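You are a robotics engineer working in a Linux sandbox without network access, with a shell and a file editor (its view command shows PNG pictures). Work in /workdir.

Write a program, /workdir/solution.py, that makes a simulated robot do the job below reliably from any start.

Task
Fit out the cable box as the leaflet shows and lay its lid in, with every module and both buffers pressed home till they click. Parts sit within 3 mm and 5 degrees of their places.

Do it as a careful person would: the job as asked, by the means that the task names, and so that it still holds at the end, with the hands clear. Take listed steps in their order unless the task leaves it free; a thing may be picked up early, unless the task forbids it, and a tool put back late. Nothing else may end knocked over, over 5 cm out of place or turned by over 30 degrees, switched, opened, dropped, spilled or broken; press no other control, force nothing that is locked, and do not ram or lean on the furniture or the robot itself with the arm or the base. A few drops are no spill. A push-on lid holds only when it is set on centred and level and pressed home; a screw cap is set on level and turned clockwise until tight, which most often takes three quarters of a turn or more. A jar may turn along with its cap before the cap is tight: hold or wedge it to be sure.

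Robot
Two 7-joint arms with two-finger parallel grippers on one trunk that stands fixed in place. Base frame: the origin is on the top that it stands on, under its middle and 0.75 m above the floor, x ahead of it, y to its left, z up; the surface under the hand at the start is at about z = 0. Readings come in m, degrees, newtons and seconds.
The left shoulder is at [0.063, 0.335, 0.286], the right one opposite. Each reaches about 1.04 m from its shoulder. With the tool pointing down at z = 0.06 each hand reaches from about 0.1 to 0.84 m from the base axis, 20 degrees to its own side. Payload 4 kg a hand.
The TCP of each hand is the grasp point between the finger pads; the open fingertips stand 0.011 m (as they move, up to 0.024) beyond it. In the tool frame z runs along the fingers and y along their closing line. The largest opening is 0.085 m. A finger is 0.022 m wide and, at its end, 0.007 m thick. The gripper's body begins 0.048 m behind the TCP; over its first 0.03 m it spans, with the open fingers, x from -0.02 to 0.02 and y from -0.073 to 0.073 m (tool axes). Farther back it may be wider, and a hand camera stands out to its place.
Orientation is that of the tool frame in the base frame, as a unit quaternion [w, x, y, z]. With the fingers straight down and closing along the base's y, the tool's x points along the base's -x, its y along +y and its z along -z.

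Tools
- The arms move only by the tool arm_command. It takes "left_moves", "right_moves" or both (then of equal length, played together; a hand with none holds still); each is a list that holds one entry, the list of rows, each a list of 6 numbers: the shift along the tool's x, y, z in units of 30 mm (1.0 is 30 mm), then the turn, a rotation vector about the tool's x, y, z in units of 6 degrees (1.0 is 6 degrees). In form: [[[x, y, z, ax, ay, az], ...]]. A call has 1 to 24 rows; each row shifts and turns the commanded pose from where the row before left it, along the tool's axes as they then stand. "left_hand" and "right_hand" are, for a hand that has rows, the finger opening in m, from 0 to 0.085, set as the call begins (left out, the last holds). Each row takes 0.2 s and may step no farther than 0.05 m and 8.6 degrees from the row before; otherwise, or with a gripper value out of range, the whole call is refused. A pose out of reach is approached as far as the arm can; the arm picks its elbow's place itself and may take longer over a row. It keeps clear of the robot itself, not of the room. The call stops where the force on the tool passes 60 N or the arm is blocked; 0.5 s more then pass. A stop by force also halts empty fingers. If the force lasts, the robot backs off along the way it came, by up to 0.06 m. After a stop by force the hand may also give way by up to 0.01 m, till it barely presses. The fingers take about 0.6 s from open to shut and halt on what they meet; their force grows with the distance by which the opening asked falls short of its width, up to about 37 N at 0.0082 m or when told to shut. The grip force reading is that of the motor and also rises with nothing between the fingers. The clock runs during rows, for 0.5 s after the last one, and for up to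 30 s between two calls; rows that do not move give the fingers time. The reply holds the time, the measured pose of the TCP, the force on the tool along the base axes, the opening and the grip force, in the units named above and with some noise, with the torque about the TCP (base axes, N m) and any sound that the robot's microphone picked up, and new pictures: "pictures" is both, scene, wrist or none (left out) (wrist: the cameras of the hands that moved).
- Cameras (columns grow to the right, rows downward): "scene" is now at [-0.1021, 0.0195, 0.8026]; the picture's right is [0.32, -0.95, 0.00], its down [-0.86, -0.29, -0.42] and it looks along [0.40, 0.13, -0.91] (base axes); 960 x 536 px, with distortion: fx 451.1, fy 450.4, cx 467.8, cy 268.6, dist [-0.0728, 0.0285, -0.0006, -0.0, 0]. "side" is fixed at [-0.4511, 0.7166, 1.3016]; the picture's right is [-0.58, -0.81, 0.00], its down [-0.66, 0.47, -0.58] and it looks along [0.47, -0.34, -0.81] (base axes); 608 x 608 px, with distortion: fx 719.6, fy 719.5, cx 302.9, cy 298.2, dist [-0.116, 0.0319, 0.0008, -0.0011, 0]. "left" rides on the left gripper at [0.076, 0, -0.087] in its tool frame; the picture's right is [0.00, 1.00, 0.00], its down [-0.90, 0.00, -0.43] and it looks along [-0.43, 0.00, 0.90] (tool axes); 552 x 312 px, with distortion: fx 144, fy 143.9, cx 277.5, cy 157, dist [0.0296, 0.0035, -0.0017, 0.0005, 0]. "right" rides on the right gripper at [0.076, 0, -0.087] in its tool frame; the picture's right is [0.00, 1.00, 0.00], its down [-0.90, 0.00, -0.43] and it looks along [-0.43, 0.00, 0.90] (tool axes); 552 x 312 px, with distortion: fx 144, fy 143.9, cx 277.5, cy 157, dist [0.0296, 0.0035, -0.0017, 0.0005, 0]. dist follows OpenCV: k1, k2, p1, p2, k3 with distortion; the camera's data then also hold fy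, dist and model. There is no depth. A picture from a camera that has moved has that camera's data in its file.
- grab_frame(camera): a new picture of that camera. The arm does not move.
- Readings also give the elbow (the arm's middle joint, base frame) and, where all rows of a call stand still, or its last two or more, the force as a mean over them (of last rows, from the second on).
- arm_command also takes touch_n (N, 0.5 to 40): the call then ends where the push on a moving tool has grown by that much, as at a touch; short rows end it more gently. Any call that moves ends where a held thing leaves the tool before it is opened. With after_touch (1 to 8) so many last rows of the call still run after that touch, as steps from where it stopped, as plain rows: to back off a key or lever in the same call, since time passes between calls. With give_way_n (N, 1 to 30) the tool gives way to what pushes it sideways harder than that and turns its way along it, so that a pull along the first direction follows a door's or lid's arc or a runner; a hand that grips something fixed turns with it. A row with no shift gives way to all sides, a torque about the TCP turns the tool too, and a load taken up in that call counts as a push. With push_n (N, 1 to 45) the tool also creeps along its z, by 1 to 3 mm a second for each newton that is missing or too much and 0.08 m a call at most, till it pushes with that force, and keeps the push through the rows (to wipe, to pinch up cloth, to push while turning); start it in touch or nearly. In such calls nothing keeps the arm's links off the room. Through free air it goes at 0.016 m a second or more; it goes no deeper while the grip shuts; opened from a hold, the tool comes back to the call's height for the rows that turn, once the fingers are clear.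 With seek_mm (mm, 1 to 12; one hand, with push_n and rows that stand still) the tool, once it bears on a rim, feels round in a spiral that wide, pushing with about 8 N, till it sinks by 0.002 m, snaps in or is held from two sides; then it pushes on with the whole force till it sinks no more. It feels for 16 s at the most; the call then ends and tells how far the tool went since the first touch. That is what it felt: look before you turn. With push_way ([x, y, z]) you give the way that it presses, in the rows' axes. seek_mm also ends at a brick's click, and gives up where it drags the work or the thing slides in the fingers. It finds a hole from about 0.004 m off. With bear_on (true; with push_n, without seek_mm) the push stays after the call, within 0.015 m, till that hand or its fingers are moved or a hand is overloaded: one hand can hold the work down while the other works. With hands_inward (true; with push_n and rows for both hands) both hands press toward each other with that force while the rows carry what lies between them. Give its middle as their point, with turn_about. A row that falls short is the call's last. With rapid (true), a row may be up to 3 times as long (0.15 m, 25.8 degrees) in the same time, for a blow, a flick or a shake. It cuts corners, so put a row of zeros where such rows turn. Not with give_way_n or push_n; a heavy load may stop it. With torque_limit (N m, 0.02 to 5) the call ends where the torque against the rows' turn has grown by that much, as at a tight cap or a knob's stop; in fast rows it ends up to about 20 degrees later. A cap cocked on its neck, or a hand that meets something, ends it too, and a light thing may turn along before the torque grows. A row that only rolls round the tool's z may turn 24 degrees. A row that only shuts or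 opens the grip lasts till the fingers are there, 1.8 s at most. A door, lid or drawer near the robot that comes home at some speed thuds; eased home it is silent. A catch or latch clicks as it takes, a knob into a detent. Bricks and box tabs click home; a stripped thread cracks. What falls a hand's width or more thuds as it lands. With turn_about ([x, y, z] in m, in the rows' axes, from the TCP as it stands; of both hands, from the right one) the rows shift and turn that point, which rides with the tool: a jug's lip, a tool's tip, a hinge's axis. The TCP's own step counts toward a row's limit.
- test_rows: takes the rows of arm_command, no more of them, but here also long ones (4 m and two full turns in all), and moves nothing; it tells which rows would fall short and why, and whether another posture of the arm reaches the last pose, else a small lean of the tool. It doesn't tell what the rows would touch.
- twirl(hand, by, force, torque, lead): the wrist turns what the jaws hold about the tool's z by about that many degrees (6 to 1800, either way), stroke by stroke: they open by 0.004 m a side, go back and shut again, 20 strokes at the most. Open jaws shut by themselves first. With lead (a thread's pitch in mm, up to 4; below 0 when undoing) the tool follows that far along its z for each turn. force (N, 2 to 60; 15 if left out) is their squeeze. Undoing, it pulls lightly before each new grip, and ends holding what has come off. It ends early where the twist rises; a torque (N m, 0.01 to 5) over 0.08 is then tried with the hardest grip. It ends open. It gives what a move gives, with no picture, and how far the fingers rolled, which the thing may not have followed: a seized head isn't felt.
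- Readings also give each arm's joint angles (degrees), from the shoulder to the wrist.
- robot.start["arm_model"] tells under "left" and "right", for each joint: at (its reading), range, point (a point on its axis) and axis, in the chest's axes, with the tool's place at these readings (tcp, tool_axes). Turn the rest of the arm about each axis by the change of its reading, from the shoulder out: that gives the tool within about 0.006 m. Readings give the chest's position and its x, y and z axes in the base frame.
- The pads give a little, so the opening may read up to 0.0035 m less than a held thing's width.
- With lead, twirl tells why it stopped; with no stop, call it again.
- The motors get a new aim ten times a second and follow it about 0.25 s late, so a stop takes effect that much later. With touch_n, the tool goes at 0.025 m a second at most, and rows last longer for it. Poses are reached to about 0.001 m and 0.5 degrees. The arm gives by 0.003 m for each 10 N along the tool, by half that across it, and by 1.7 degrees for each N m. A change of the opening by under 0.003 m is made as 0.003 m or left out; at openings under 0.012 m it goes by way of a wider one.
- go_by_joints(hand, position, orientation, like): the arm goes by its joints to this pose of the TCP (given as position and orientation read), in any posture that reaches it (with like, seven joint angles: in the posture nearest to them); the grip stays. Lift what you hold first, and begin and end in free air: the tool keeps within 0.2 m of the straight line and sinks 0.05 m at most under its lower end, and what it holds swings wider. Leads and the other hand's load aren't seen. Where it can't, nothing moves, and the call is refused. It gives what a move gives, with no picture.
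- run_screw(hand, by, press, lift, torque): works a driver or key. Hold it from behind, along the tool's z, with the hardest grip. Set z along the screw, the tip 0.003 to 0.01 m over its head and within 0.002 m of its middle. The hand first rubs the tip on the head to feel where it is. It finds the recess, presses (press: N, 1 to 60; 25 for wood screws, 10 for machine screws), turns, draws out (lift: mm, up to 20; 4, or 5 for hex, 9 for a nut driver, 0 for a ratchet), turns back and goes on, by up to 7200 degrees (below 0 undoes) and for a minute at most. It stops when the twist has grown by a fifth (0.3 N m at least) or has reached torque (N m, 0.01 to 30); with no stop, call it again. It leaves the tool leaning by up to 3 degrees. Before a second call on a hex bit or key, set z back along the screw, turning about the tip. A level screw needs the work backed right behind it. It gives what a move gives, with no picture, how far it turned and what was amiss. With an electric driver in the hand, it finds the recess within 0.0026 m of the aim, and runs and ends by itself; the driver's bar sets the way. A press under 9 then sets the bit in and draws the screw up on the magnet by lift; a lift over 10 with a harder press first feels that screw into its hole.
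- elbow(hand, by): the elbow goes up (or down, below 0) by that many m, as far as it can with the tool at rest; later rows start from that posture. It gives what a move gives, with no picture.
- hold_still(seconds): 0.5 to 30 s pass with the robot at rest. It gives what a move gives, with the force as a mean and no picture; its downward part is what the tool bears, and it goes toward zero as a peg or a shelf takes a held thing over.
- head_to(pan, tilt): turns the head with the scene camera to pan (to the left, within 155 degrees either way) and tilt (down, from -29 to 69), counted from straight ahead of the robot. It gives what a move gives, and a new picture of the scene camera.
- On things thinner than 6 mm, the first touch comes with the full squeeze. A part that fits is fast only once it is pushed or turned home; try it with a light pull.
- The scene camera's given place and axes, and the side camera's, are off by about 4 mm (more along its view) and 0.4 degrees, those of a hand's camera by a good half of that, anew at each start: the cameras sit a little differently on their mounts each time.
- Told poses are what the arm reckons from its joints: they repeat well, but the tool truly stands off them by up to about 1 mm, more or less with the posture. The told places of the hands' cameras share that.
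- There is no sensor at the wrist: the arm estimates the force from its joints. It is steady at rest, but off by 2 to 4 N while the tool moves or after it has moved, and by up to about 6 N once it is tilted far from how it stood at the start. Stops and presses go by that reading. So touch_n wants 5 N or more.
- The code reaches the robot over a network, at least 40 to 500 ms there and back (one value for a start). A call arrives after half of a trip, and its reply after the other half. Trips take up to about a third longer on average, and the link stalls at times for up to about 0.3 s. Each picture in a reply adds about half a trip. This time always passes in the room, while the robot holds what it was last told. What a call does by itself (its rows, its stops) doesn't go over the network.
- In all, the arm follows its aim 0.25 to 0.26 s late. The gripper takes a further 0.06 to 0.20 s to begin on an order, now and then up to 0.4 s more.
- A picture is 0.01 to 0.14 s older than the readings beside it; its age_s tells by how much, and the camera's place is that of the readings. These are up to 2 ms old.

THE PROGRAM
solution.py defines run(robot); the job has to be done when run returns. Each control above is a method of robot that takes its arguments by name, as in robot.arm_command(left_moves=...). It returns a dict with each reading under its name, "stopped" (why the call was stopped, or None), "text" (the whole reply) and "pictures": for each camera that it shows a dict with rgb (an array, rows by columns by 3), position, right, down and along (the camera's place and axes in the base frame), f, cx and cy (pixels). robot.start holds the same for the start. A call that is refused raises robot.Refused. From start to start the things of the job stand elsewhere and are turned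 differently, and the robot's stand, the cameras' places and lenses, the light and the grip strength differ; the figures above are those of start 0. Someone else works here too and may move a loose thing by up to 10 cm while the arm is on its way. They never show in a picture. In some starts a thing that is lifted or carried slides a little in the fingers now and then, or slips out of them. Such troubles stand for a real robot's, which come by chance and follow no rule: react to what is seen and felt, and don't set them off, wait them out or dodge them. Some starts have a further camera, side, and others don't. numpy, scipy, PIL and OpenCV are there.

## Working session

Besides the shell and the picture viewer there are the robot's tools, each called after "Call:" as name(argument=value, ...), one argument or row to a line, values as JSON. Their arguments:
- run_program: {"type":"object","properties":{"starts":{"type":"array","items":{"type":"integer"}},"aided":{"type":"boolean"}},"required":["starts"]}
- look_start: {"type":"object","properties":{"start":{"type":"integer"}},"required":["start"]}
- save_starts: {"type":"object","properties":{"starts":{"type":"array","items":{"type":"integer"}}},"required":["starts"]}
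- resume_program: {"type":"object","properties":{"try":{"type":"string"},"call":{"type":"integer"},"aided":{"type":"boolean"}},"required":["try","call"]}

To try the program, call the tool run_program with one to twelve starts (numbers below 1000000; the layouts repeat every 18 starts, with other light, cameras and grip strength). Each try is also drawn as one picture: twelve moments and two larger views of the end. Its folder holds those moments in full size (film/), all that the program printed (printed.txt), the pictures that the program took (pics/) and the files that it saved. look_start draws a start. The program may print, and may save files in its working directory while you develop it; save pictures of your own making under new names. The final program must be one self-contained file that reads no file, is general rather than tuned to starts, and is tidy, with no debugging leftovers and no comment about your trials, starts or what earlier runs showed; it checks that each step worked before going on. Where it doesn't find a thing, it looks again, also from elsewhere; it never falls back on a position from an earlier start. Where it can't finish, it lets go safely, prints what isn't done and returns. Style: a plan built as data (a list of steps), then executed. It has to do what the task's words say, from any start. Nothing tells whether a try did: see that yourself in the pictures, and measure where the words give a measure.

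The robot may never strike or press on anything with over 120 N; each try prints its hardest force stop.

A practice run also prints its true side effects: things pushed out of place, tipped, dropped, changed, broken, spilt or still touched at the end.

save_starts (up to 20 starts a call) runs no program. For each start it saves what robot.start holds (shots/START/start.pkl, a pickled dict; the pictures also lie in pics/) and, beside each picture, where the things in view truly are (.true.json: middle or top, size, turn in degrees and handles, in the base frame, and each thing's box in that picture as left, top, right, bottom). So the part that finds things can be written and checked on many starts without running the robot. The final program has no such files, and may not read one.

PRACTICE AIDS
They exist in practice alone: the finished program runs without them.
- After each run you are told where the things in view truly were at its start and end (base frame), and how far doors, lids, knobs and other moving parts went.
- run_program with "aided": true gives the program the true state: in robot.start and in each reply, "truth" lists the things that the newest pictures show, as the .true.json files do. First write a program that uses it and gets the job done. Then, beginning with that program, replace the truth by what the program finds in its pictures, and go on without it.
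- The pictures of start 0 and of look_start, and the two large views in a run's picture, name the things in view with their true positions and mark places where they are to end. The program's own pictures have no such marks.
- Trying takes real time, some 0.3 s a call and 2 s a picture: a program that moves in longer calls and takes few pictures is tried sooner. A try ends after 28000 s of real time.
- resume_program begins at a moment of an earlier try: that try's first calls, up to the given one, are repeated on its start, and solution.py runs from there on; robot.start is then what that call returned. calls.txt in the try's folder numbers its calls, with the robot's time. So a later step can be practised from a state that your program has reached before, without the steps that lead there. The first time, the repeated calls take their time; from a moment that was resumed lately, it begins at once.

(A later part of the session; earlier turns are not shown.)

```bash
cd /workdir && cat src/10_geometry.py src/20_solids.py src/25_shapes.py
```

```text
"""Fit out the cable box as its leaflet shows and lay the lid in.

Lengths are in metres and angles in degrees; tables of sizes are written in millimetres.
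A pose is a 4 x 4 matrix in the robot's base frame.
"""
import itertools
from collections import defaultdict
from contextlib import suppress
from dataclasses import dataclass
from functools import cached_property

import cv2
import numpy as np
from scipy import fft, ndimage
from scipy.sparse.csgraph import dijkstra
from scipy.spatial import KDTree
from scipy.spatial.transform import Rotation

MM = 0.001
HANDS = ("left", "right")


class Trouble(Exception):
    """A piece of work did not go as planned."""


# ---------------------------------------------------------------- poses

def pose(place=(0, 0, 0), axes=None):
    matrix = np.eye(4)
    matrix[:3, 3] = place
    if axes is not None:
        matrix[:3, :3] = axes
    return matrix


def shift(x=0.0, y=0.0, z=0.0):
    return pose((x, y, z))


def turn(x=0.0, y=0.0, z=0.0):
    return pose(axes=cv2.Rodrigues(np.radians([x, y, z]))[0])


def inverse(frame):
    return pose(-frame[:3, :3].T @ frame[:3, 3], frame[:3, :3].T)


def carry(frame, points):
    """Points given in a frame, as seen from outside it."""
    return np.asarray(points) @ frame[:3, :3].T + frame[:3, 3]


def within(frame, points):
    """Points given outside a frame, as seen from inside it."""
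    return (np.asarray(points) - frame[:3, 3]) @ frame[:3, :3]


def raised(frame, height):
    return shift(z=height) @ frame


def twist(first, second):
    """The turn from one pose to another, as a rotation vector in the axes of the first."""
    return Rotation.from_matrix(first[:3, :3].T @ second[:3, :3]).as_rotvec(degrees=True)


def apart(first, second):
    return float(np.linalg.norm(first[:3, 3] - second[:3, 3]))


def between(first, second, step, angle):
    """Poses along the straight way from the first pose (left out) to the second."""
    spin = twist(first, second)
    count = int(max(1, np.ceil(apart(first, second) / step), np.ceil(np.linalg.norm(spin) / angle)))
    return [pose(first[:3, 3] + (second[:3, 3] - first[:3, 3]) * share, (first @ turn(*spin * share))[:3, :3])
            for share in np.arange(1, count + 1) / count]


def heading(vector):
    return float(np.degrees(np.arctan2(vector[1], vector[0])))


def wrapped(angle, period=360.0):
    return (angle + period / 2) % period - period / 2


def unit(vectors):
    return vectors / (np.linalg.norm(vectors, axis=-1, keepdims=True) + 1e-12)


def spins(axis, angles):
    """Rotation matrices about one axis, for many angles in radians."""
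    cross = np.cross(np.eye(3), axis)
    angles = np.asarray(angles)[..., None, None]
    return np.eye(3) + np.sin(angles) * cross + (1 - np.cos(angles)) * (cross @ cross)
# ---------------------------------------------------------------- solids

CORNERS = np.array(list(itertools.product((-1, 1), repeat=3)))


class Solids:
    """A union of boxes, each given as (pose, half sizes, radius by which it is grown and rounded)."""

    def __init__(self, parts=()):
        self.parts = list(parts)

    def __add__(self, other):
        return Solids(self.parts + other.parts)

    def moved(self, frame):
        return Solids((frame @ place, half, radius) for place, half, radius in self.parts)

    def paired(self, axis):
        """These solids together with their mirror image along an axis."""
        flip = np.diag(np.where(np.arange(4) == "xyz".index(axis), -1.0, 1.0))
        return self + Solids((flip @ place @ flip, half, radius) for place, half, radius in self.parts)

    def gaps(self, points):
        """The distance of each point from the surface, below zero inside."""
        flat = np.reshape(points, (-1, 3)).T
        nearest = np.full(flat.shape[1], np.inf)
        for place, half, radius in self.parts:
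            over = np.abs(place[:3, :3].T @ (flat - place[:3, 3:])) - half[:, None]
            gap = np.sqrt((np.maximum(over, 0) ** 2).sum(0)) + np.minimum(over.max(0), 0) - radius
            nearest = np.minimum(nearest, gap)
        return nearest.reshape(np.shape(points)[:-1])

    def reach(self, eye, rays):
        """How far each ray from the eye runs before it enters a solid, in lengths of the ray."""
        flat = np.reshape(rays, (-1, 3)).T
        nearest = np.full(flat.shape[1], np.inf)
        for place, half, radius in self.parts:
            pace = 1 / (place[:3, :3].T @ flat + 1e-12)
            middle, span = -within(place, eye)[:, None] * pace, (half + radius)[:, None] * np.abs(pace)
            enter, leave = (middle - span).max(0), (middle + span).min(0)
            nearest = np.where((enter > 0) & (enter < leave), np.minimum(nearest, enter), nearest)
        return nearest.reshape(np.shape(rays)[:-1])

    def hide(self, eye, points, depth=0.3 * MM):
        rays = points - eye
        return (1 - self.reach(eye, rays)) * np.linalg.norm(rays, axis=-1) > depth

    def corners(self):
        return np.vstack([carry(place, CORNERS * half) for place, half, _ in self.parts])

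    def balls(self):
        """Balls that fill the solids, as rows of x, y, z and radius."""
        rows = []
        for place, half, radius in self.parts:
            core = half.min()
            spacing = max(1.6 * core + radius, half.max() / 6, 8 * MM)
            steps = [np.linspace(-end, end, 1 + int(np.ceil(2 * end / spacing))) for end in half - core]
            rows += [(*carry(place, centre), core + radius) for centre in itertools.product(*steps)]
            if not radius:
                rows += [(*corner, 0.0) for corner in carry(place, CORNERS * half)]
        return np.array(rows)


def extent(*sides):
    """Rows of the low and the high ends of sides in millimetres; a single number n stands for -n to n."""
    return np.array([(-side, side) if np.isscalar(side) else side for side in sides]).T * MM


def block(x, y, z, radius=0):
    low, high = extent(x, y, z)
    return Solids([(pose((low + high) / 2), (high - low) / 2 - radius * MM, radius * MM)])


def rod(start, end, radius):
    way = np.subtract(end, start)
    slope = np.degrees(np.arctan2(np.hypot(*way[:2]), way[2]))
    place = pose(np.add(start, end) / 2) @ turn(z=heading(way)) @ turn(y=slope)
    return Solids([(place, np.array([0, 0, np.linalg.norm(way) / 2]), radius)])


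def drum(radius, z):
    slat = block(radius * np.cos(np.pi / 8), radius * np.sin(np.pi / 8), z)
    return joined(slat.moved(turn(z=angle)) for angle in (0, 45, 90, 135))


def joined(solids):
    return sum(solids, Solids())
# ---------------------------------------------------------------- shapes of the parts

EDGE_STEP = 3 * MM
DOWN = turn(y=180)


def line(start, end, bulge=(0, 0, 0)):
    """Samples of an edge, each a point, a direction and, on a round wall, the wall's normal."""
    way = np.subtract(end, start)
    count = max(1, round(np.linalg.norm(way) / EDGE_STEP))
    return [(start + way * (index + 0.5) / count, unit(way), bulge) for index in range(count)]


def loop(points):
    return [sample for start, end in zip(points, np.roll(points, -1, 0)) for sample in line(start, end)]


def oblong(x, y, z):
    (left, front), (right, back) = extent(x, y)
    return loop([(left, front, z * MM), (right, front, z * MM), (right, back, z * MM), (left, back, z * MM)])


def spokes(count):
    return spins(np.array([0, 0, 1]), np.arange(count) * 2 * np.pi / count)[:, :, 0]


def ring(radius, z, x=0, y=0):
    return [((spoke * radius + (x, y, z)) * MM, np.cross((0, 0, 1), spoke), (0, 0, 0))
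            for spoke in spokes(max(8, round(2 * np.pi * radius * MM / EDGE_STEP)))]


def barrel(radius, z):
    walls = [line((spoke * radius + (0, 0, z[0])) * MM, (spoke * radius + (0, 0, z[1])) * MM, spoke)
             for spoke in spokes(24)]
    return sum(walls, ring(radius, z[0]) + ring(radius, z[1]))


def rims(solids):
    """Samples of the outer edges of a union of boxes."""
    samples = []
    for place, half, _ in solids.parts:
        for first, second in itertools.combinations(CORNERS, 2):
            if (first != second).sum() == 1:
                edge = line(carry(place, first * half), carry(place, second * half))
                around = (CORNERS * (first == second)) @ place[:3, :3].T * 0.2 * MM
                inside = solids.gaps(np.array(edge)[:, :1] + around) < 0
                samples += itertools.compress(edge, inside.sum(1) == 2)
    return samples


@dataclass(eq=False)
class Grasp:
    tool: np.ndarray
    width: float
    cost: float


def fingertip(opening):
    """How far the fingertips stand beyond the TCP."""
    return np.sqrt(0.05715 ** 2 - (opening / 2 - 0.0055) ** 2) - 0.033


def pinches(point, closing, width, holds, leans=range(-165, 181, 15)):
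    """Grasps round a point. A hold tells how far the fingertips reach past it, and how far they lie beside it."""
    frame = pose(np.array(point) * MM) @ turn(z=90 if closing == "x" else 0)
    return [Grasp(frame @ turn(y=lean) @ DOWN @ turn(z=flip) @ shift(beside * MM, 0, past * MM - fingertip(width * MM)),
                  width * MM, rank)
            for rank, (past, beside) in enumerate(holds) for lean in leans for flip in (0, 180)]


class Shape:
    """A rigid part. Its x runs along the box, its y to the box's back and its z up from its foot."""

    def __init__(self, solids, edges, grasps=(), rests=(), symmetry=1):
        self.solids, self.edges, self.grasps = solids, np.array(edges, float), grasps
        self.corners = solids.corners()
        self.middle = (self.corners.min(0) + self.corners.max(0)) / 2
        self.radius = np.linalg.norm(self.corners - self.middle, axis=1).max()
        self.likes = [turn(z=360 * index / symmetry) for index in range(symmetry)]
        self.rests = [self.laid(rest) for rest in rests]

    def laid(self, attitude):
        """The pose in which the part, turned like this, lies on a table with its middle over the origin."""
        x, y, _ = attitude[:3, :3] @ self.middle
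        return pose((-x, -y, -(self.corners @ attitude[2, :3]).min()), attitude[:3, :3])

    def showing(self, eye, edges):
        """Which of the edge samples show from an eye that is given in the part's frame."""
        grazing = np.abs((unit(edges[:, 0] - eye) * edges[:, 2]).sum(1)) < np.sin(np.pi / 24)
        return grazing & ~self.solids.hide(eye, edges[:, 0])

    @cached_property
    def sketch(self):
        """A few edge samples, directions all round, and which samples show from each direction."""
        edges = self.edges[np.random.default_rng(0).permutation(len(self.edges))[:180]]
        sights = unit(np.array([way for way in itertools.product(range(-4, 5), repeat=3) if 4 in np.abs(way)]))
        return edges, sights, np.array([self.showing(self.middle + sight * (0.2 + self.radius), edges)
                                        for sight in sights])


BAY_PITCH = 55
UPRIGHT, OVERTURNED = turn(), turn(y=180)
ANY_FACE = (UPRIGHT, turn(y=90), turn(x=90), OVERTURNED)


def box_shape():
    walls = (block(160, 62.5, (0, 3)) + block(160, (59.5, 62.5), (3, 58)).paired("y")
             + (block((157, 160), 59.5, (3, 32)) + block((157, 160), (15, 59.5), (32, 58)).paired("y")).paired("x"))
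    webs = joined(block(x, (-6.6, 30.6), (3, 24)) for x in ((20.9, 34.1), (75.9, 89.1), (130.9, 140)))
    solids = walls + webs.paired("x") + block(140, (-14, -6.6), (3, 24)) + block(140, (30.6, 38), (3, 24))
    grasps = [grasp for y in (-61, 61) for grasp in pinches((0, y, 45), "y", 3, [(15, 0)], range(-45, 46, 15))]
    return Shape(solids, rims(solids) + oblong(30, (-50, -30), 4), grasps, [UPRIGHT])


def frame_shape():
    rails = (block(152, (-70.3, -52.6), (15, 18)) + block(152, (51.8, 70.3), (15, 18))
             + block(160, (61.4, 70.3), (18, 22)) + block(165, (64, 67), (0, 15)).paired("y"))
    end = (block((152, 167.6), 70.3, (15, 18)) + block((160, 167.6), (-41.6, 70.3), (18, 22))
           + block((152, 167.6), (-70.3, -41.6), (18, 22)) + block((162, 165), (22, 64), (0, 15)).paired("y")
           + block((120.3, 149), (-55, -25.3), (0, 5.7)))
    solids = rails + end.paired("x")
    grasps = pinches((0, 61.2, 18), "y", 17.5, [(14, 0), (8, 0)], range(-45, 46, 15))
    return Shape(solids, rims(solids) + ring(3, 5.7, -130, -35) + ring(3, 5.7, 130, -35), grasps, [UPRIGHT])


def lid_shape():
    solids = block(159, 50.5, (0, 3)) + block(35, 3, (3, 18))
    grasps = pinches((0, 0, 12), "y", 6.5, [(7, 0), (3.5, 0), (1, 0), (-1, 0)], range(-45, 46, 15))
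    return Shape(solids, rims(solids), grasps, [UPRIGHT], symmetry=2)


def module_shape():
    solids = block(20.3, 18.3, (0, 17)) + block(22.3, 22.3, (17, 33))
    grasps = (pinches((0, 0, 27), "y", 45, [(7, 0), (3, 0)]) + pinches((0, 0, 27), "x", 45, [(7, 0), (3, 0)])
              + pinches((0, 0, 5), "y", 36.6, [(4, 0)], range(135, 226, 15))
              + pinches((0, 0, 5), "x", 40.6, [(4, 0)], range(135, 226, 15)))
    return Shape(solids, rims(solids), grasps, ANY_FACE, symmetry=2)


def grommet_shape():
    solids = block((1.75, 5.8), 18.9, (0, 30)).paired("x") + block(1.75, 14.6, (4, 30))
    grasps = (pinches((0, 0, 22), "x", 12, [(7, 0), (3, 0)]) + pinches((0, 0, 8), "x", 12, [(7, 0)], range(135, 226, 15))
              + pinches((0, 0, 15), "y", 38, [(4, 0), (-1, 0), (-4.5, 0)]))
    return Shape(solids, rims(solids), grasps, ANY_FACE, symmetry=2)


def buffer_shape():
    grasps = (pinches((0, 0, 12), "y", 12.5, [(4.5, 0), (1.5, 0), (-1, 0), (2, 6)], range(45, 316, 15))
              + pinches((0, 0, 15), "y", 12.5, [(2, 6)], (-30, 30)))
    return Shape(drum(2.75, (0, 6.3)) + drum(6.4, (6.3, 18)), barrel(2.75, (0, 6.3)) + barrel(6.4, (6.3, 18)),
                 grasps, [turn(y=90), OVERTURNED], symmetry=24)


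def holder_shape():
    solids = block(45, 18, (0, 12))
    return Shape(solids, rims(solids), rests=[UPRIGHT, turn(x=90)], symmetry=2)


@dataclass(eq=False)
class Kind:
    name: str
    shape: Shape
    colour: str = None
    marks: list = ()


MODULE = module_shape()
BOX = Kind("box", box_shape())
FRAME = Kind("frame", frame_shape())
LID = Kind("lid", lid_shape())
SWITCH = Kind("switch", MODULE, "red", oblong(10, 15.5, 33))
SOCKET = Kind("socket", MODULE, "black", oblong(2, (15.7, 19.7), 33) + oblong(2, (-19.7, -15.7), 33))
CHARGER = Kind("charger", MODULE, "blue", oblong(7, (5.2, 11.2), 33) + oblong(7, (-11.2, -5.2), 33))
DATA = Kind("data module", MODULE, "white", oblong(6.5, 5.25, 33))
GROMMET = Kind("grommet", grommet_shape(), "black")
BUFFER = Kind("buffer", buffer_shape(), "white")
HOLDER = Kind("buffer holder", holder_shape(), "wood")
```

```bash
cd /workdir && cat src/30_view.py src/35_fit.py src/40_chain.py
```

```text
# ---------------------------------------------------------------- pictures

DEPTH_STEP = 4


class View:
    """One picture, with its camera's place and with the robot as it stood in it."""

    def __init__(self, camera, picture, mounts, robot):
        self.camera, self.rgb, self.mounts = camera, picture["rgb"], mounts
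        self.told = pose(picture["position"], np.transpose([picture["right"], picture["down"], picture["along"]]))
        self.focal = np.array([picture["f"], picture.get("fy", picture["f"])])
        self.centre = np.array([picture["cx"], picture["cy"]])
        self.distortion = np.array(picture.get("dist", np.zeros(5)), float)
        self.robot = Solids((place, half, radius + MM) for place, half, radius in robot.parts)

    @property
    def place(self):
        return self.told @ self.mounts[self.camera]

    @property
    def eye(self):
        return self.place[:3, 3]

    def pixels(self, points):
        x, y, depth = np.moveaxis(within(self.place, points).astype(np.float32), -1, 0)
        depth = np.maximum(depth, 1e-6)
        x, y = np.clip(x / depth, -4, 4), np.clip(y / depth, -4, 4)
        k1, k2, p1, p2, k3, fx, fy, cx, cy = np.concatenate([self.distortion, self.focal, self.centre]).tolist()
        square = x * x + y * y
        scale = 1 + square * (k1 + square * (k2 + square * k3)) + 2 * (p1 * y + p2 * x)
        return np.stack([fx * (x * scale + p2 * square) + cx, fy * (y * scale + p1 * square) + cy], -1)

    def grain(self, points):
        """The size of a pixel at these points."""
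        return np.linalg.norm(np.asarray(points) - self.eye, axis=-1) / self.focal[0]

    def depths(self, solids):
        """A coarse picture of the distance to the solids."""
        rows, columns = np.mgrid[:self.rgb.shape[0]:DEPTH_STEP, :self.rgb.shape[1]:DEPTH_STEP]
        bent = (np.stack([columns, rows], -1) - self.centre) / self.focal
        straight = cv2.undistortPoints(bent.reshape(-1, 1, 2), np.eye(3), self.distortion).reshape(bent.shape)
        rays = unit(np.dstack([straight, np.ones(rows.shape)])) @ self.place[:3, :3].T
        depths = np.minimum(solids.reach(self.eye, rays), 9).astype(np.float32)
        depths[[0, -1]] = depths[:, [0, -1]] = 0
        return depths

    @cached_property
    def robot_depths(self):
        return cv2.erode(self.depths(self.robot), np.ones((3, 3)))

    def frames(self, points):
        pixels = self.pixels(points)
        return ((pixels > 4) & (pixels < np.array(self.rgb.shape[1::-1]) - 5)).all(-1)

    def sees(self, points, depths=None, pixels=None):
        """Whether the points lie in the picture, and before the robot or whatever the depths show."""
        depths = self.robot_depths if depths is None else depths
        pixels = self.pixels(points) if pixels is None else pixels
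        return ((points - self.eye) ** 2).sum(-1) < sample(depths, pixels / DEPTH_STEP, cv2.INTER_NEAREST) ** 2

    def shades(self):
        return np.log(cv2.GaussianBlur(self.rgb.astype(np.float32), (0, 0), 0.7) + 12)

    @cached_property
    def ridges(self):
        return ridges(self.shades())

    @cached_property
    def noise(self):
        """The step in colour that the picture's grain alone may bring about."""
        smooth = cv2.blur(self.rgb.astype(np.float32), (1, 3))
        return 2 + 2 * float(np.percentile(np.linalg.norm(smooth[:, 2:] - smooth[:, :-2], axis=2), 35))


def ridges(shades, counted=Ellipsis):
    """The edges in a picture: at each pixel a vector up to 1 long, at twice the angle of the edge."""
    across, down = cv2.Scharr(shades, -1, 1, 0), cv2.Scharr(shades, -1, 0, 1)
    energy = (across ** 2 + down ** 2).sum(2)
    level = cv2.dilate(energy, np.ones((3, 3))) + 5 * np.percentile(energy[counted], 40) + 0.3
    return np.dstack([(down ** 2 - across ** 2).sum(2) / level, -2 * (across * down).sum(2) / level])


def sample(image, pixels, mode=cv2.INTER_LINEAR):
    grid = np.asarray(pixels, np.float32).reshape(len(pixels), -1, 2)
    return cv2.remap(image, grid, None, mode).reshape(np.shape(pixels)[:-1] + image.shape[2:])


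def as_complex(pairs):
    return pairs[..., 0] + 1j * pairs[..., 1]


class Chart:
    """A level grid over the table, on which many views are laid together."""

    def __init__(self, frame, x, y, cell):
        self.frame, self.cell = frame, cell
        self.grid = carry(frame, np.stack(np.meshgrid(np.arange(*x, cell), np.arange(*y, cell), 0.0), -1)[:, :, 0])

    def points(self, height):
        return self.grid * (1, 1, 0) + (0, 0, height)

    def sweep(self, layers, turning, step):
        """For each heading, the level pose at which a pattern fits best; the best of them come first.

        A layer is a map, the pattern's points in it and their values. Values turn `turning` times with the pattern.
        """
        size = self.grid.shape[:2]
        padded = [fft.next_fast_len(side + int(0.25 / self.cell)) for side in size]
        spectra = [fft.fft2(values.astype(np.complex64), padded) for values, _, _ in layers]
        found = []
        for yaw in np.arange(0, 360, step):
            total = 0
            for spectrum, (_, points, values) in zip(spectra, layers):
                columns, rows, _ = np.round(carry(turn(z=yaw), points) / self.cell).astype(int).T
                pattern = np.zeros(padded, np.complex64)
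                np.add.at(pattern, (rows, columns), values * np.exp(1j * turning * np.radians(yaw)))
                total = total + spectrum * fft.fft2(pattern).conj()
            scores = fft.ifft2(total).real[:size[0], :size[1]]
            cell = np.unravel_index(scores.argmax(), size)
            found.append((scores[cell], pose(self.grid[cell], (self.frame @ turn(z=yaw))[:3, :3])))
        return [place for _, place in sorted(found, key=lambda entry: -entry[0])]
# ---------------------------------------------------------------- fitting shapes to the edges in pictures

CAMERA_PLAY = np.array([3 * MM] * 3 + [np.radians(0.4)] * 3)


def play(shifts, turns, frame=pose()):
    """How far a pose may give along and about the axes of a frame, in millimetres and degrees."""
    return np.kron(np.eye(2), frame[:3, :3]) * np.concatenate([np.multiply(shifts, MM), np.radians(turns)])


LEVEL, FREE = play((10, 10, 0), (0, 0, 10)), play((10, 10, 10), (10, 10, 10))


def nudged(place, pivot, change):
    return pose(pivot + change[:3]) @ turn(*np.degrees(change[3:])) @ pose(-pivot) @ place


class Sighting:
    """The edges of a part that one view should show."""

    def __init__(self, shape, place, view, blinds):
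        points = carry(place, shape.edges[:, 0])
        shown = view.frames(points)
        shown[shown] = shape.showing(within(place, view.eye), shape.edges[shown])
        shown[shown] = ~(blinds.hide(view.eye, points[shown], 2 * MM) | view.robot.hide(view.eye, points[shown]))
        self.view, self.edges = view, shape.edges[shown]

    def measure(self, place, reach):
        """For each edge sample: its point, the pixels by which a metre's shift moves it across, the pixels by
        which the picture's edge lies off it, its weight, and how clear that edge is."""
        points = carry(place, self.edges[:, 0])
        pixels = self.view.pixels(points)
        slopes = (self.view.pixels(points[:, None] + np.eye(3) * MM) - pixels[:, None]) / MM
        stretch = np.einsum("ni,nij->nj", self.edges[:, 1] @ place[:3, :3].T, slopes) * EDGE_STEP
        along = unit(stretch)
        across = along[:, ::-1] * (-1, 1)
        misses, clear = self.nearest_edges(pixels, along, across, reach)
        weights = np.minimum(np.linalg.norm(stretch, axis=1) / 3, 1)
        pairs = KDTree(pixels).query_pairs(4, output_type="ndarray").T
        spacing = np.abs(((pixels[pairs[0]] - pixels[pairs[1]]) * across[pairs[0]]).sum(1))
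        parallel = np.abs((along[pairs[0]] * along[pairs[1]]).sum(1)) > 0.95
        weights[pairs[:, parallel & (spacing > 0.6) & (spacing < 3)]] *= 0.25
        return points, np.einsum("nij,nj->ni", slopes, across), misses, weights, clear

    def nearest_edges(self, pixels, along, across, reach):
        steps = np.arange(-reach - 1.25, reach + 1.3, 0.5)
        strips = (pixels[:, None, None] + across[:, None, None] * steps[:, None, None]
                  + along[:, None, None] * np.array([-1.2, 0, 1.2])[:, None])
        profiles = sample(self.view.rgb, strips).mean(2)
        rises = np.linalg.norm(profiles[:, 3:] - profiles[:, :-3], axis=2)
        before, rise, after, offsets = rises[:, :-2], rises[:, 1:-1], rises[:, 2:], steps[1:-4] + 0.75
        peaks = rise * ((rise > before) & (rise >= after))
        best = np.arange(len(pixels)), (peaks * np.exp(-(offsets / reach) ** 2)).argmax(1)
        bend = np.minimum(before - 2 * rise + after, -1e-6)
        return offsets[best[1]] + ((before - after) / bend)[best] / 4, np.clip(peaks[best] / self.view.noise - 1, 0, 1)


@dataclass(eq=False)
class Guess:
    """A pose of a shape, with the share of its edges that the pictures bear out and how much of them they show."""
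    shape: Shape
    place: np.ndarray
    play: np.ndarray
    blinds: Solids
    support: float = 0.0
    shown: float = 0.0
    score: float = 0.0


def adjust(guesses, views, reaches=(3, 2, 1.5, 1.5), mounts=None, lift=0.0):
    """Move the guesses onto the edges in the views; with mounts the cameras give too, with lift the table does."""
    cameras = sorted({view.camera for view in views}) if mounts is not None else []
    sightings = [(index, guess, Sighting(guess.shape, guess.place, view, guess.blinds))
                 for index, guess in enumerate(guesses) for view in views]
    sightings = [entry for entry in sightings if len(entry[2].edges) > 3]
    total = np.zeros((len(guesses) + len(cameras) + 1, 6))
    for reach in reaches if sightings else ():
        levers, offsets, trusts, tallies = [], [], [], np.zeros((len(guesses), 2))
        for index, guess, sighting in sightings:
            points, pulls, misses, weights, clear = sighting.measure(guess.place, reach)
            lever, view = np.zeros((len(points), *total.shape)), sighting.view
            arms = points - carry(guess.place, guess.shape.middle)
            lever[:, index] = np.hstack([pulls, np.cross(arms, pulls)]) @ guess.play
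            lever[:, -1, 0] = pulls[:, 2] * lift
            if cameras:
                pulls = pulls @ view.place[:3, :3]
                lever[:, len(guesses) + cameras.index(view.camera)] = -CAMERA_PLAY * np.hstack(
                    [pulls, np.cross(within(view.place, points), pulls)])
            levers.append(lever.reshape(len(points), -1))
            offsets.append(misses)
            trusts.append(weights * clear)
            tallies[index] += (weights * clear * np.exp(-(misses / 1.1) ** 4)).sum(), weights.sum()
        step = robust_step(np.vstack(levers), np.concatenate(offsets), np.concatenate(trusts), total.ravel(), reach / 3)
        step = step.reshape(total.shape)
        total += step
        for guess, change, (borne, shown) in zip(guesses, step, tallies):
            moved = nudged(guess.place, carry(guess.place, guess.shape.middle), guess.play @ change)
            guess.place, guess.support, guess.shown = raised(moved, step[-1, 0] * lift), borne / (shown + 1), shown
        for camera, change in zip(cameras, step[len(guesses):]):
            mounts[camera] = mounts[camera] @ nudged(pose(), np.zeros(3), change * CAMERA_PLAY)
    return guesses


def robust_step(levers, offsets, trusts, so_far, scale):
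    """The least-squares step that explains the offsets, heeding far-off ones little and keeping the total small."""
    step = np.zeros(len(so_far))
    for width in scale * np.array([3, 2, 1, 1]):
        weighted = levers.T * (trusts / (1 + ((offsets - levers @ step) / width) ** 2))
        step = np.linalg.solve(weighted @ levers + np.eye(len(step)), weighted @ offsets - so_far)
    return step


def fit(shape, place, views, freedom, blinds, **options):
    return adjust([Guess(shape, place, freedom, blinds)], views, **options)[0]
# ---------------------------------------------------------------- arm kinematics

class Chain:
    """Forward and inverse kinematics of one arm, for many postures at once."""

    def __init__(self, model, chest):
        self.limits = np.array(model["range"], float)
        self.points = carry(chest, model["point"])
        self.axes = unit(np.array(model["axis"]) @ chest[:3, :3].T)
        self.tool = chest @ pose(model["tcp"], Rotation.from_matrix(np.transpose(model["tool_axes"])).as_matrix())
        tools, points, axes = self.forward(-np.array([model["at"]]))
        self.tool, self.points, self.axes = tools[0], points[0], axes[0]
        self.signs = np.sign(self.axes[np.arange(7), [2, 1, 2, 1, 2, 1, 2]])
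        self.shoulder = np.append(self.points[0, :2], self.points[1, 2])
        self.upper, self.fore = np.diff(self.points[[1, 3, 5], 2])
        self.hand = self.tool[2, 3] - self.points[5, 2]

    def forward(self, postures):
        """Tool poses, joint places and joint axes for rows of joint angles."""
        count = len(postures)
        axes, place = np.tile(np.eye(3), (count, 1, 1)), np.zeros((count, 3))
        joints, ways = [], []
        for point, axis, angles in zip(self.points, self.axes, np.radians(postures).T):
            joints.append(axes @ point + place)
            ways.append(axes @ axis)
            axes = axes @ spins(axis, angles)
            place = joints[-1] - axes @ point
        moved = np.tile(np.eye(4), (count, 1, 1))
        moved[:, :3, :3], moved[:, :3, 3] = axes, place
        return moved @ self.tool, np.stack(joints, 1), np.stack(ways, 1)

    def solve(self, tools, swivel=0.0, bend=1):
        """Postures for tool poses with the upper arm rolled by swivel, and how far each is from a joint's end."""
        tools = np.asarray(tools)
        wrist = tools[:, :3, 3] - self.hand * tools[:, :3, 2] - self.shoulder
        fold = ((wrist ** 2).sum(1) - self.upper ** 2 - self.fore ** 2) / (2 * self.upper * self.fore)
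        elbow = np.arccos(np.clip(fold, -0.95, 0.995))
        roll = np.full(len(tools), np.radians(swivel))
        out, aside = self.fore * np.sin(elbow) * np.cos(roll), self.fore * np.sin(elbow) * np.sin(roll)
        along = self.upper + self.fore * np.cos(elbow)
        lean = np.arccos(np.clip(wrist[:, 2] / np.hypot(out, along), -1, 1)) - np.arctan2(out, along)
        swing = np.arctan2(wrist[:, 1], wrist[:, 0]) - np.arctan2(aside, out * np.cos(lean) + along * np.sin(lean))
        postures = np.degrees(np.column_stack([swing, lean, roll, elbow] + [0 * roll] * 3)) * self.signs
        moving = [0, 1, 3]
        for _ in range(4):
            _, joints, ways = self.forward(postures)
            miss = wrist + self.shoulder - joints[:, 5]
            levers = np.cross(ways[:, moving], joints[:, 5:6] - joints[:, moving])
            step = np.linalg.solve(levers @ levers.transpose(0, 2, 1) + 1e-5 * np.eye(3), levers @ miss[..., None])
            postures[:, moving] += np.clip(np.degrees(step[..., 0]), -10, 10)
        straight, joints, _ = self.forward(postures)
        reached = np.linalg.norm(wrist + self.shoulder - joints[:, 5], axis=1) < MM
        rest = self.tool[:3, :3] @ straight[:, :3, :3].transpose(0, 2, 1) @ tools[:, :3, :3] @ self.tool[:3, :3].T
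        postures[:, 4:] = self.signs[4:] * np.degrees(np.column_stack([
            np.arctan2(bend * rest[:, 1, 2], bend * rest[:, 0, 2]),
            bend * np.arccos(np.clip(rest[:, 2, 2], -1, 1)),
            np.arctan2(bend * rest[:, 2, 1], -bend * rest[:, 2, 0])]))
        postures = wrapped(postures)
        return postures, np.where(reached, self.slack(postures), -1.0)

    def slack(self, postures):
        return np.minimum(postures - self.limits[:, 0], self.limits[:, 1] - postures).min(-1)
```

```bash
cd /workdir && cat src/45_planner.py src/50_leaflet.py src/52_bench.py src/55_arm.py
```

```text
# ---------------------------------------------------------------- keeping clear of things

MARGIN = 10 * MM
LINK_RADIUS = 0.07
SWIVELS = (0, 25, -25, 50, -50)
ELBOW_UP_FOLDS = ((-8, 130, 58), (8, 90, 82))
UPRIGHT_FOLD = (-12, 25, 15)
MAST = (drum(56, (0, 45)) + rod((0, 0, 0), (0, 0, 0.06), 0.042) + block((-112, 82), 32, (82, 102))
        + block((-100, -50), 25, (100, 118)) + rod((0, 0, 0.1), (-0.155, 0, 0.72), 0.024)
        + rod((-0.13, 0, 0.78), (-0.11, 0, 0.85), 0.1))


def hand_solids(opening):
    """The gripper and its camera in the tool frame."""
    half, tip = opening / 2 / MM, fingertip(opening) / MM
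    joint, knee = np.array([0, half + 26, tip - 51]), np.array([0, 55 + half / 5.3, -60 - half / 1.7])
    finger = (block(11, (half, half + 7), (tip - 37, tip)) + block(7.5, (half + 1, half + 13), (tip - 37, tip - 6.5), 1)
              + block(14, (half, half + 26), (tip - 54, tip - 37), 4)
              + rod((joint + (6, 0, 0)) * MM, (knee + (6, 0, 0)) * MM, 9 * MM).paired("x"))
    return (finger.paired("y") + block(21, 56, (-102, -47), 15) + rod((0, 0, -0.12), (0, 0, -0.31), 0.046)
            + block((-56, -28), 22, (-120, -78), 8) + block((36, 103), 22, (-119, -75), 20)
            + block((28, 80), 48, (-168, -135), 12))


def link_solids(chain, posture):
    """An arm without its hand."""
    joints = chain.forward(np.array([posture]))[1][0]
    return rod(chain.shoulder, joints[3], 0.06) + rod(joints[3], joints[5], 0.055)


def foot_solids(chain):
    foot = pose((*chain.shoulder[:2], 0))
    return (rod((0, 0, 0), (0, 0, 0.2), 0.048) + rod((0, 0, 0.22), (0, 0, 0.29), 0.068)
            + block(51, 51, (0, 3)) + block((-62, -30), 28, (0, 110), 8)).moved(foot)


class Clearance:
    """Tells how near one arm, with what it holds, comes to the room, and finds ways through it."""

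    def __init__(self, chain, room, opening, load=Solids()):
        self.chain, self.room = chain, room
        self.balls = (hand_solids(opening) + load).balls()

    def of_hand(self, tools):
        centres = self.balls[:, :3] @ np.swapaxes(tools[..., :3, :3], -1, -2) + tools[..., None, :3, 3]
        return (self.room.gaps(centres) - self.balls[:, 3]).min(-1)

    def of_links(self, postures):
        joints = self.chain.forward(postures)[1]
        centres = np.concatenate([np.linspace(joints[:, 1], joints[:, 3], 9)[4:],
                                  np.linspace(joints[:, 3], joints[:, 5], 7)[1:]])
        return self.room.gaps(centres).min(0) - LINK_RADIUS

    def of_arm(self, postures):
        postures = np.asarray(postures)
        return np.minimum(self.of_hand(self.chain.forward(postures)[0]), self.of_links(postures))

    def postures(self, strokes):
        """For each stroke, a row of tool poses, the posture to begin it in and its cost, infinite if out of reach."""
        chosen, costs = np.zeros((len(strokes), 7)), np.full(len(strokes), np.inf)
        wrists = strokes[..., :3, 3] - self.chain.hand * strokes[..., :3, 2] - self.chain.shoulder
        near = (np.abs(np.linalg.norm(wrists, axis=-1) - 0.485) < 0.245).all(1)
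        for swivel, bend in itertools.product(SWIVELS, (1, -1)):
            open_ = np.flatnonzero(near & np.isinf(costs))
            if not len(open_):
                break
            found, slack = self.chain.solve(strokes[open_].reshape(-1, 4, 4), swivel, bend)
            good = (slack > 2) & (found[:, 3] > 20) & (np.abs(found[:, 4]) < 125) & (np.abs(found[:, 5]) > 8)
            good[good] = self.of_links(found[good]) > MARGIN
            cost = np.where(good, 4 / np.maximum(slack, 1) + np.abs(found[:, 6]) / 400 + abs(swivel) / 20, np.inf)
            found = found.reshape(len(open_), -1, 7)
            smooth = np.ptp(found, axis=1).max(1) < 60
            chosen[open_], costs[open_] = found[:, 0], np.where(smooth, cost.reshape(len(open_), -1).max(1), np.inf)
        return chosen, costs

    def passes(self, start, end):
        gaps = self.of_arm(np.linspace(start, end, 3 + int(np.abs(end - start).max() / 2)))
        return gaps.min() > min(MARGIN, gaps[0] - MM, gaps[-1] - MM)

    def waypoints(self, start, goal):
        postures = []
        for end in (start, goal):
            tool = self.chain.forward(end[None])[0][0]
            lifted, slack = self.chain.solve([raised(tool, height) for height in (0.04, 0.1, 0.2, 0.3)],
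                                             end[2] * self.chain.signs[2], np.sign(end[5] * self.chain.signs[5]))
            postures += list(lifted[slack > 1])
        for swing in np.unique(np.clip(np.add.outer((start[0], goal[0]), (-40, 0, 40)), -170, 170)):
            postures += [folded(swing, fold, roll) for fold in (*ELBOW_UP_FOLDS, UPRIGHT_FOLD)
                         for roll in (start[6], goal[6])]
        return list(itertools.compress(postures, self.of_arm(postures) > MARGIN))

    def route(self, start, goal):
        """The shortest chain of postures from start to goal whose straight joint moves are all clear."""
        nodes = np.array([start, goal] + self.waypoints(start, goal))
        costs = np.linalg.norm((nodes[:, None] - nodes) * (1, 1, 1, 1, 0.6, 0.6, 0.4), axis=2) + 5
        checked = set()
        while True:
            lengths, previous = dijkstra(costs, indices=1, return_predecessors=True)
            if np.isinf(lengths[0]):
                raise Trouble("there is no clear way for the arm")
            path = [0]
            while path[-1] != 1:
                path.append(previous[path[-1]])
            for leg in zip(path, path[1:]):
                if leg not in checked and not self.passes(*nodes[list(leg)]):
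                    costs[leg] = costs[leg[::-1]] = np.inf
                    break
                checked.add(leg)
            else:
                return nodes[path]


def folded(swing, fold, roll):
    return np.array([swing, fold[0], 0, fold[1], 0, fold[2], roll], float)
# ---------------------------------------------------------------- the leaflet, which stands before the wall

LEAFLET_BOARD = shift(0, -0.025, 0.134) @ turn(x=60)
LEAFLET_SOLIDS = block(218, 156, (-70, 7)).moved(LEAFLET_BOARD) + block(218, (-30, 100), (0, 120))
WALL = block(3000, (100, 1000), 3000).moved(turn(z=2)).paired("x")
# The drawings on the board: middle, half sizes and slant.
DRAWINGS = ((-153, 68, 43, 19, -11), (-52, 68, 43, 19, -11), (38, 63, 40, 22, -11), (150, 67, 40, 18, -11),
            (-155, -19, 43, 23, -11), (-53, -20, 42, 19, -11), (47, -19, 42, 23, -11),
            (-103, -99, 61, 26, -12), (98, -103, 81, 33, 0), (-120, 137, 80, 8, 0))


def inked(points):
    """1 for points of the board that lie in a drawing, -1 for those on bare paper."""
    drawings = joined(block(width, height, 50).moved(shift(x * MM, y * MM) @ turn(z=slant))
                      for x, y, width, height, slant in DRAWINGS)
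    return np.clip(-drawings.gaps(points) / (8 * MM), -1, 1)


def find_leaflet(views):
    """The leaflet's pose, or None."""
    board = Chart(pose(), (-0.2, 0.201), (-0.14, 0.141), 0.01).grid
    ink, points = inked(board), carry(LEAFLET_BOARD, board)
    greys = [view.shades().mean(2) for view in views]
    chart = Chart(pose(), (-0.1, 1.0), (-0.8, 0.8), 0.008)

    def darkness(view, grey, grid):
        laid = sample(grey, view.pixels(grid))
        paper = cv2.dilate(cv2.blur(laid, (2, 2)), np.ones((13, 13)))
        return view.sees(grid) * np.clip((paper - laid - 0.2) / 0.1, -1, 1)

    def agreement(place):
        total, spread = 0, carry(place, points)
        for view, grey in zip(views, greys):
            seen = view.sees(spread)
            if seen.mean() > 0.1 and unit(within(place @ LEAFLET_BOARD, view.eye))[2] > 0.15:
                laid = sample(grey, view.pixels(spread))[seen]
                dark = np.tanh((np.percentile(laid, 75) - laid - 0.25) / 0.2)
                match = unit(dark - dark.mean()) @ unit(ink[seen] - ink[seen].mean())
                total += max(match, 0) ** 2 * np.sqrt(seen.mean())
        return total

    layers = [(sum(darkness(view, grey, chart.points(row[0, 2])) for view, grey in zip(views, greys)), row, values)
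              for row, values in zip(points[1::2], ink[1::2])]
    place = max(chart.sweep(layers, 0, 2), key=agreement)
    for _ in range(4):
        place = max((place @ shift(x * 3 * MM, y * 3 * MM) @ turn(z=yaw)
                     for x, y, yaw in itertools.product((0, -1, 1), repeat=3)), key=agreement)
    return place if agreement(place) > 0.3 else None
# ---------------------------------------------------------------- what is known of the table

TABLE_X, TABLE_Y = (-0.6, 0.6), (-0.7, 0.1)


@dataclass(eq=False)
class Thing:
    kind: Kind
    place: np.ndarray = None
    fitted: bool = False

    @property
    def shape(self):
        return self.kind.shape

    @property
    def middle(self):
        return carry(self.place, self.shape.middle)


class Bench:
    """The table and the things on it. The table's extent is counted from the leaflet."""

    def __init__(self, kinds):
        self.things = [Thing(kind) for kind in kinds]
        self.leaflet = None
        self.height = 0.0
        self.surveyed = False
        self.mounts = defaultdict(pose)

    def the(self, kind):
        return next(thing for thing in self.things if thing.kind is kind)

    def known(self, but=()):
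        return [thing for thing in self.things if thing.place is not None and thing not in but]

    def solids(self, but=()):
        return joined(thing.shape.solids.moved(thing.place) for thing in self.known(but))

    def furniture(self):
        """The table and what stands at its back. Till the table is surveyed, it counts as covered with things."""
        table = block(3000, 3000, (-500, 0 if self.surveyed else 75)).moved(shift(z=self.height))
        return table if self.leaflet is None else table + (LEAFLET_SOLIDS + WALL).moved(self.leaflet)

    def chart(self, cell, border=0.0):
        return Chart(self.leaflet, np.add(TABLE_X, (border, -border)), np.add(TABLE_Y, (border, -border)), cell)

    def move(self, thing, place):
        """Note a thing's new place; the box takes its fitted parts along."""
        if thing.kind is BOX and thing.place is not None:
            for part in self.known():
                if part.fitted:
                    part.place = place @ inverse(thing.place) @ part.place
        thing.place = place
# ---------------------------------------------------------------- the robot

WIDE_OPEN = 0.085
STILL = [0.0] * 6


class Slipped(Trouble):
    """The held thing has left the fingers."""


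class Body:
    """The link to the robot, its newest readings and its cameras."""

    def __init__(self, robot, bench):
        self.robot, self.bench, self.reading = robot, bench, robot.start
        chest = pose(robot.start["chest position"], np.transpose(robot.start["chest axes"]))
        self.arms = [Arm(name, Chain(robot.start["arm_model"][name], chest), self) for name in HANDS]
        self.fixed_cameras = [camera for camera in robot.start["pictures"] if camera not in HANDS]

    def call(self, control, **arguments):
        try:
            reply = getattr(self.robot, control)(**arguments)
        except self.robot.Refused as refusal:
            raise Trouble(f"the robot refused {control}: {refusal}") from None
        if "left_position" in reply:
            self.reading = reply
        return reply

    def solids(self, but=None):
        return (MAST + joined(foot_solids(arm.chain) for arm in self.arms)
                + joined(arm.solids() for arm in self.arms if arm is not but))

    def views(self, reply):
        return [View(camera, picture, self.bench.mounts, self.solids()) for camera, picture in reply["pictures"].items()]

    def overview(self):
        """New views of the cameras that stand in the room."""
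        return [view for camera in self.fixed_cameras for view in self.views(self.call("grab_frame", camera=camera))]


class Arm:
    """One arm with its gripper. While it works, the other stands upright and out of the way."""

    def __init__(self, name, chain, body):
        self.name, self.chain, self.body = name, chain, body
        self.held = self.hold = self.held_width = None

    def read(self, name):
        return np.array(self.body.reading[f"{self.name}_{name}"])

    @property
    def tool(self):
        return pose(self.read("position"), Rotation.from_quat(np.roll(self.read("orientation"), -1)).as_matrix())

    @property
    def opening(self):
        return float(np.clip(self.read("grip_width"), 0, WIDE_OPEN))

    @property
    def other(self):
        return next(arm for arm in self.body.arms if arm is not self)

    @property
    def parked(self):
        return np.abs(self.read("joint angles")[[1, 3, 5]] - UPRIGHT_FOLD).max() < 12

    def solids(self):
        return link_solids(self.chain, self.read("joint angles")) + hand_solids(self.opening).moved(self.tool)

    def clearance(self, opening, load=Solids(), but=()):
        """The room as this arm will find it, once the other is parked."""
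        other, bench = self.other, self.body.bench
        room = (MAST + foot_solids(self.chain) + foot_solids(other.chain) + bench.furniture() + bench.solids(but)
                + link_solids(other.chain, other.read("joint angles") if other.parked else other.parking()))
        return Clearance(self.chain, room, opening, load)

    def parking(self):
        posture = self.read("joint angles")
        return folded(np.clip(posture[0], -150, 150), UPRIGHT_FOLD, np.clip(posture[6], -90, 90))

    def command(self, control, **arguments):
        reply = self.body.call(control, **arguments)
        if self.held:
            self.held.place = self.tool @ self.hold
            narrowed = self.held_width - self.opening > min(6 * MM, 0.6 * self.held_width)
            if narrowed or "left the tool" in (reply["stopped"] or ""):
                name, self.held = self.held.kind.name, None
                raise Slipped(f"the {name} slipped out of the fingers")
        return reply

    def rows(self, rows, opening=None, **options):
        if opening is not None:
            options[f"{self.name}_hand"] = float(np.clip(opening, 0, WIDE_OPEN))
        return self.command("arm_command", **{f"{self.name}_moves": [rows]}, **options)

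    def glide(self, goal, step=20 * MM, **options):
        """Move the tool straight to a pose, in rows of at most this step. Gives the last reply."""
        tools = [self.tool] + between(self.tool, goal, step, 6)
        rows = [[*within(last, new[:3, 3]) / (30 * MM), *twist(last, new) / 6] for last, new in zip(tools, tools[1:])]
        for first in range(0, len(rows), 24):
            reply = self.rows(np.array(rows[first:first + 24]).tolist(), **options)
            if reply["stopped"]:
                break
        return reply

    def spread(self, opening):
        self.rows([STILL], opening)

    def look(self):
        return self.body.views(self.rows([STILL], pictures="wrist"))[0]

    def park(self):
        if not self.parked:
            self.follow(self.parking())

    def travel(self, posture):
        self.other.park()
        self.follow(posture)

    def follow(self, goal):
        """Go to a posture by a route that is clear of everything known."""
        bench = self.body.bench
        room = self.body.solids(but=self) + bench.furniture() + bench.solids(but=[self.held])
        load = self.held.shape.solids.moved(self.hold) if self.held else Solids()
        route = Clearance(self.chain, room, self.opening, load).route(self.read("joint angles"), goal)
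        for start, end in zip(route, route[1:]):
            self.hop(start, end)

    def hop(self, start, end):
        """Move the joints evenly, in pieces along which the tool keeps near a straight line."""
        tools = self.chain.forward(np.linspace(start, end, 9))[0]
        path = tools[:, :3, 3]
        sag = min(path[0, 2], path[-1, 2]) - path[:, 2].min()
        if np.linalg.norm(path - np.linspace(path[0], path[-1], 9), axis=1).max() > 0.16 or sag > 0.03:
            self.hop(start, (start + end) / 2)
            self.hop((start + end) / 2, end)
            return
        orientation = np.roll(Rotation.from_matrix(tools[-1, :3, :3]).as_quat(), 1)
        reply = self.command("go_by_joints", hand=self.name, position=path[-1].tolist(),
                             orientation=orientation.tolist(), like=end.tolist())
        if reply["stopped"]:
            raise Trouble(f"the {self.name} arm was stopped on its way: {reply['stopped']}")
```

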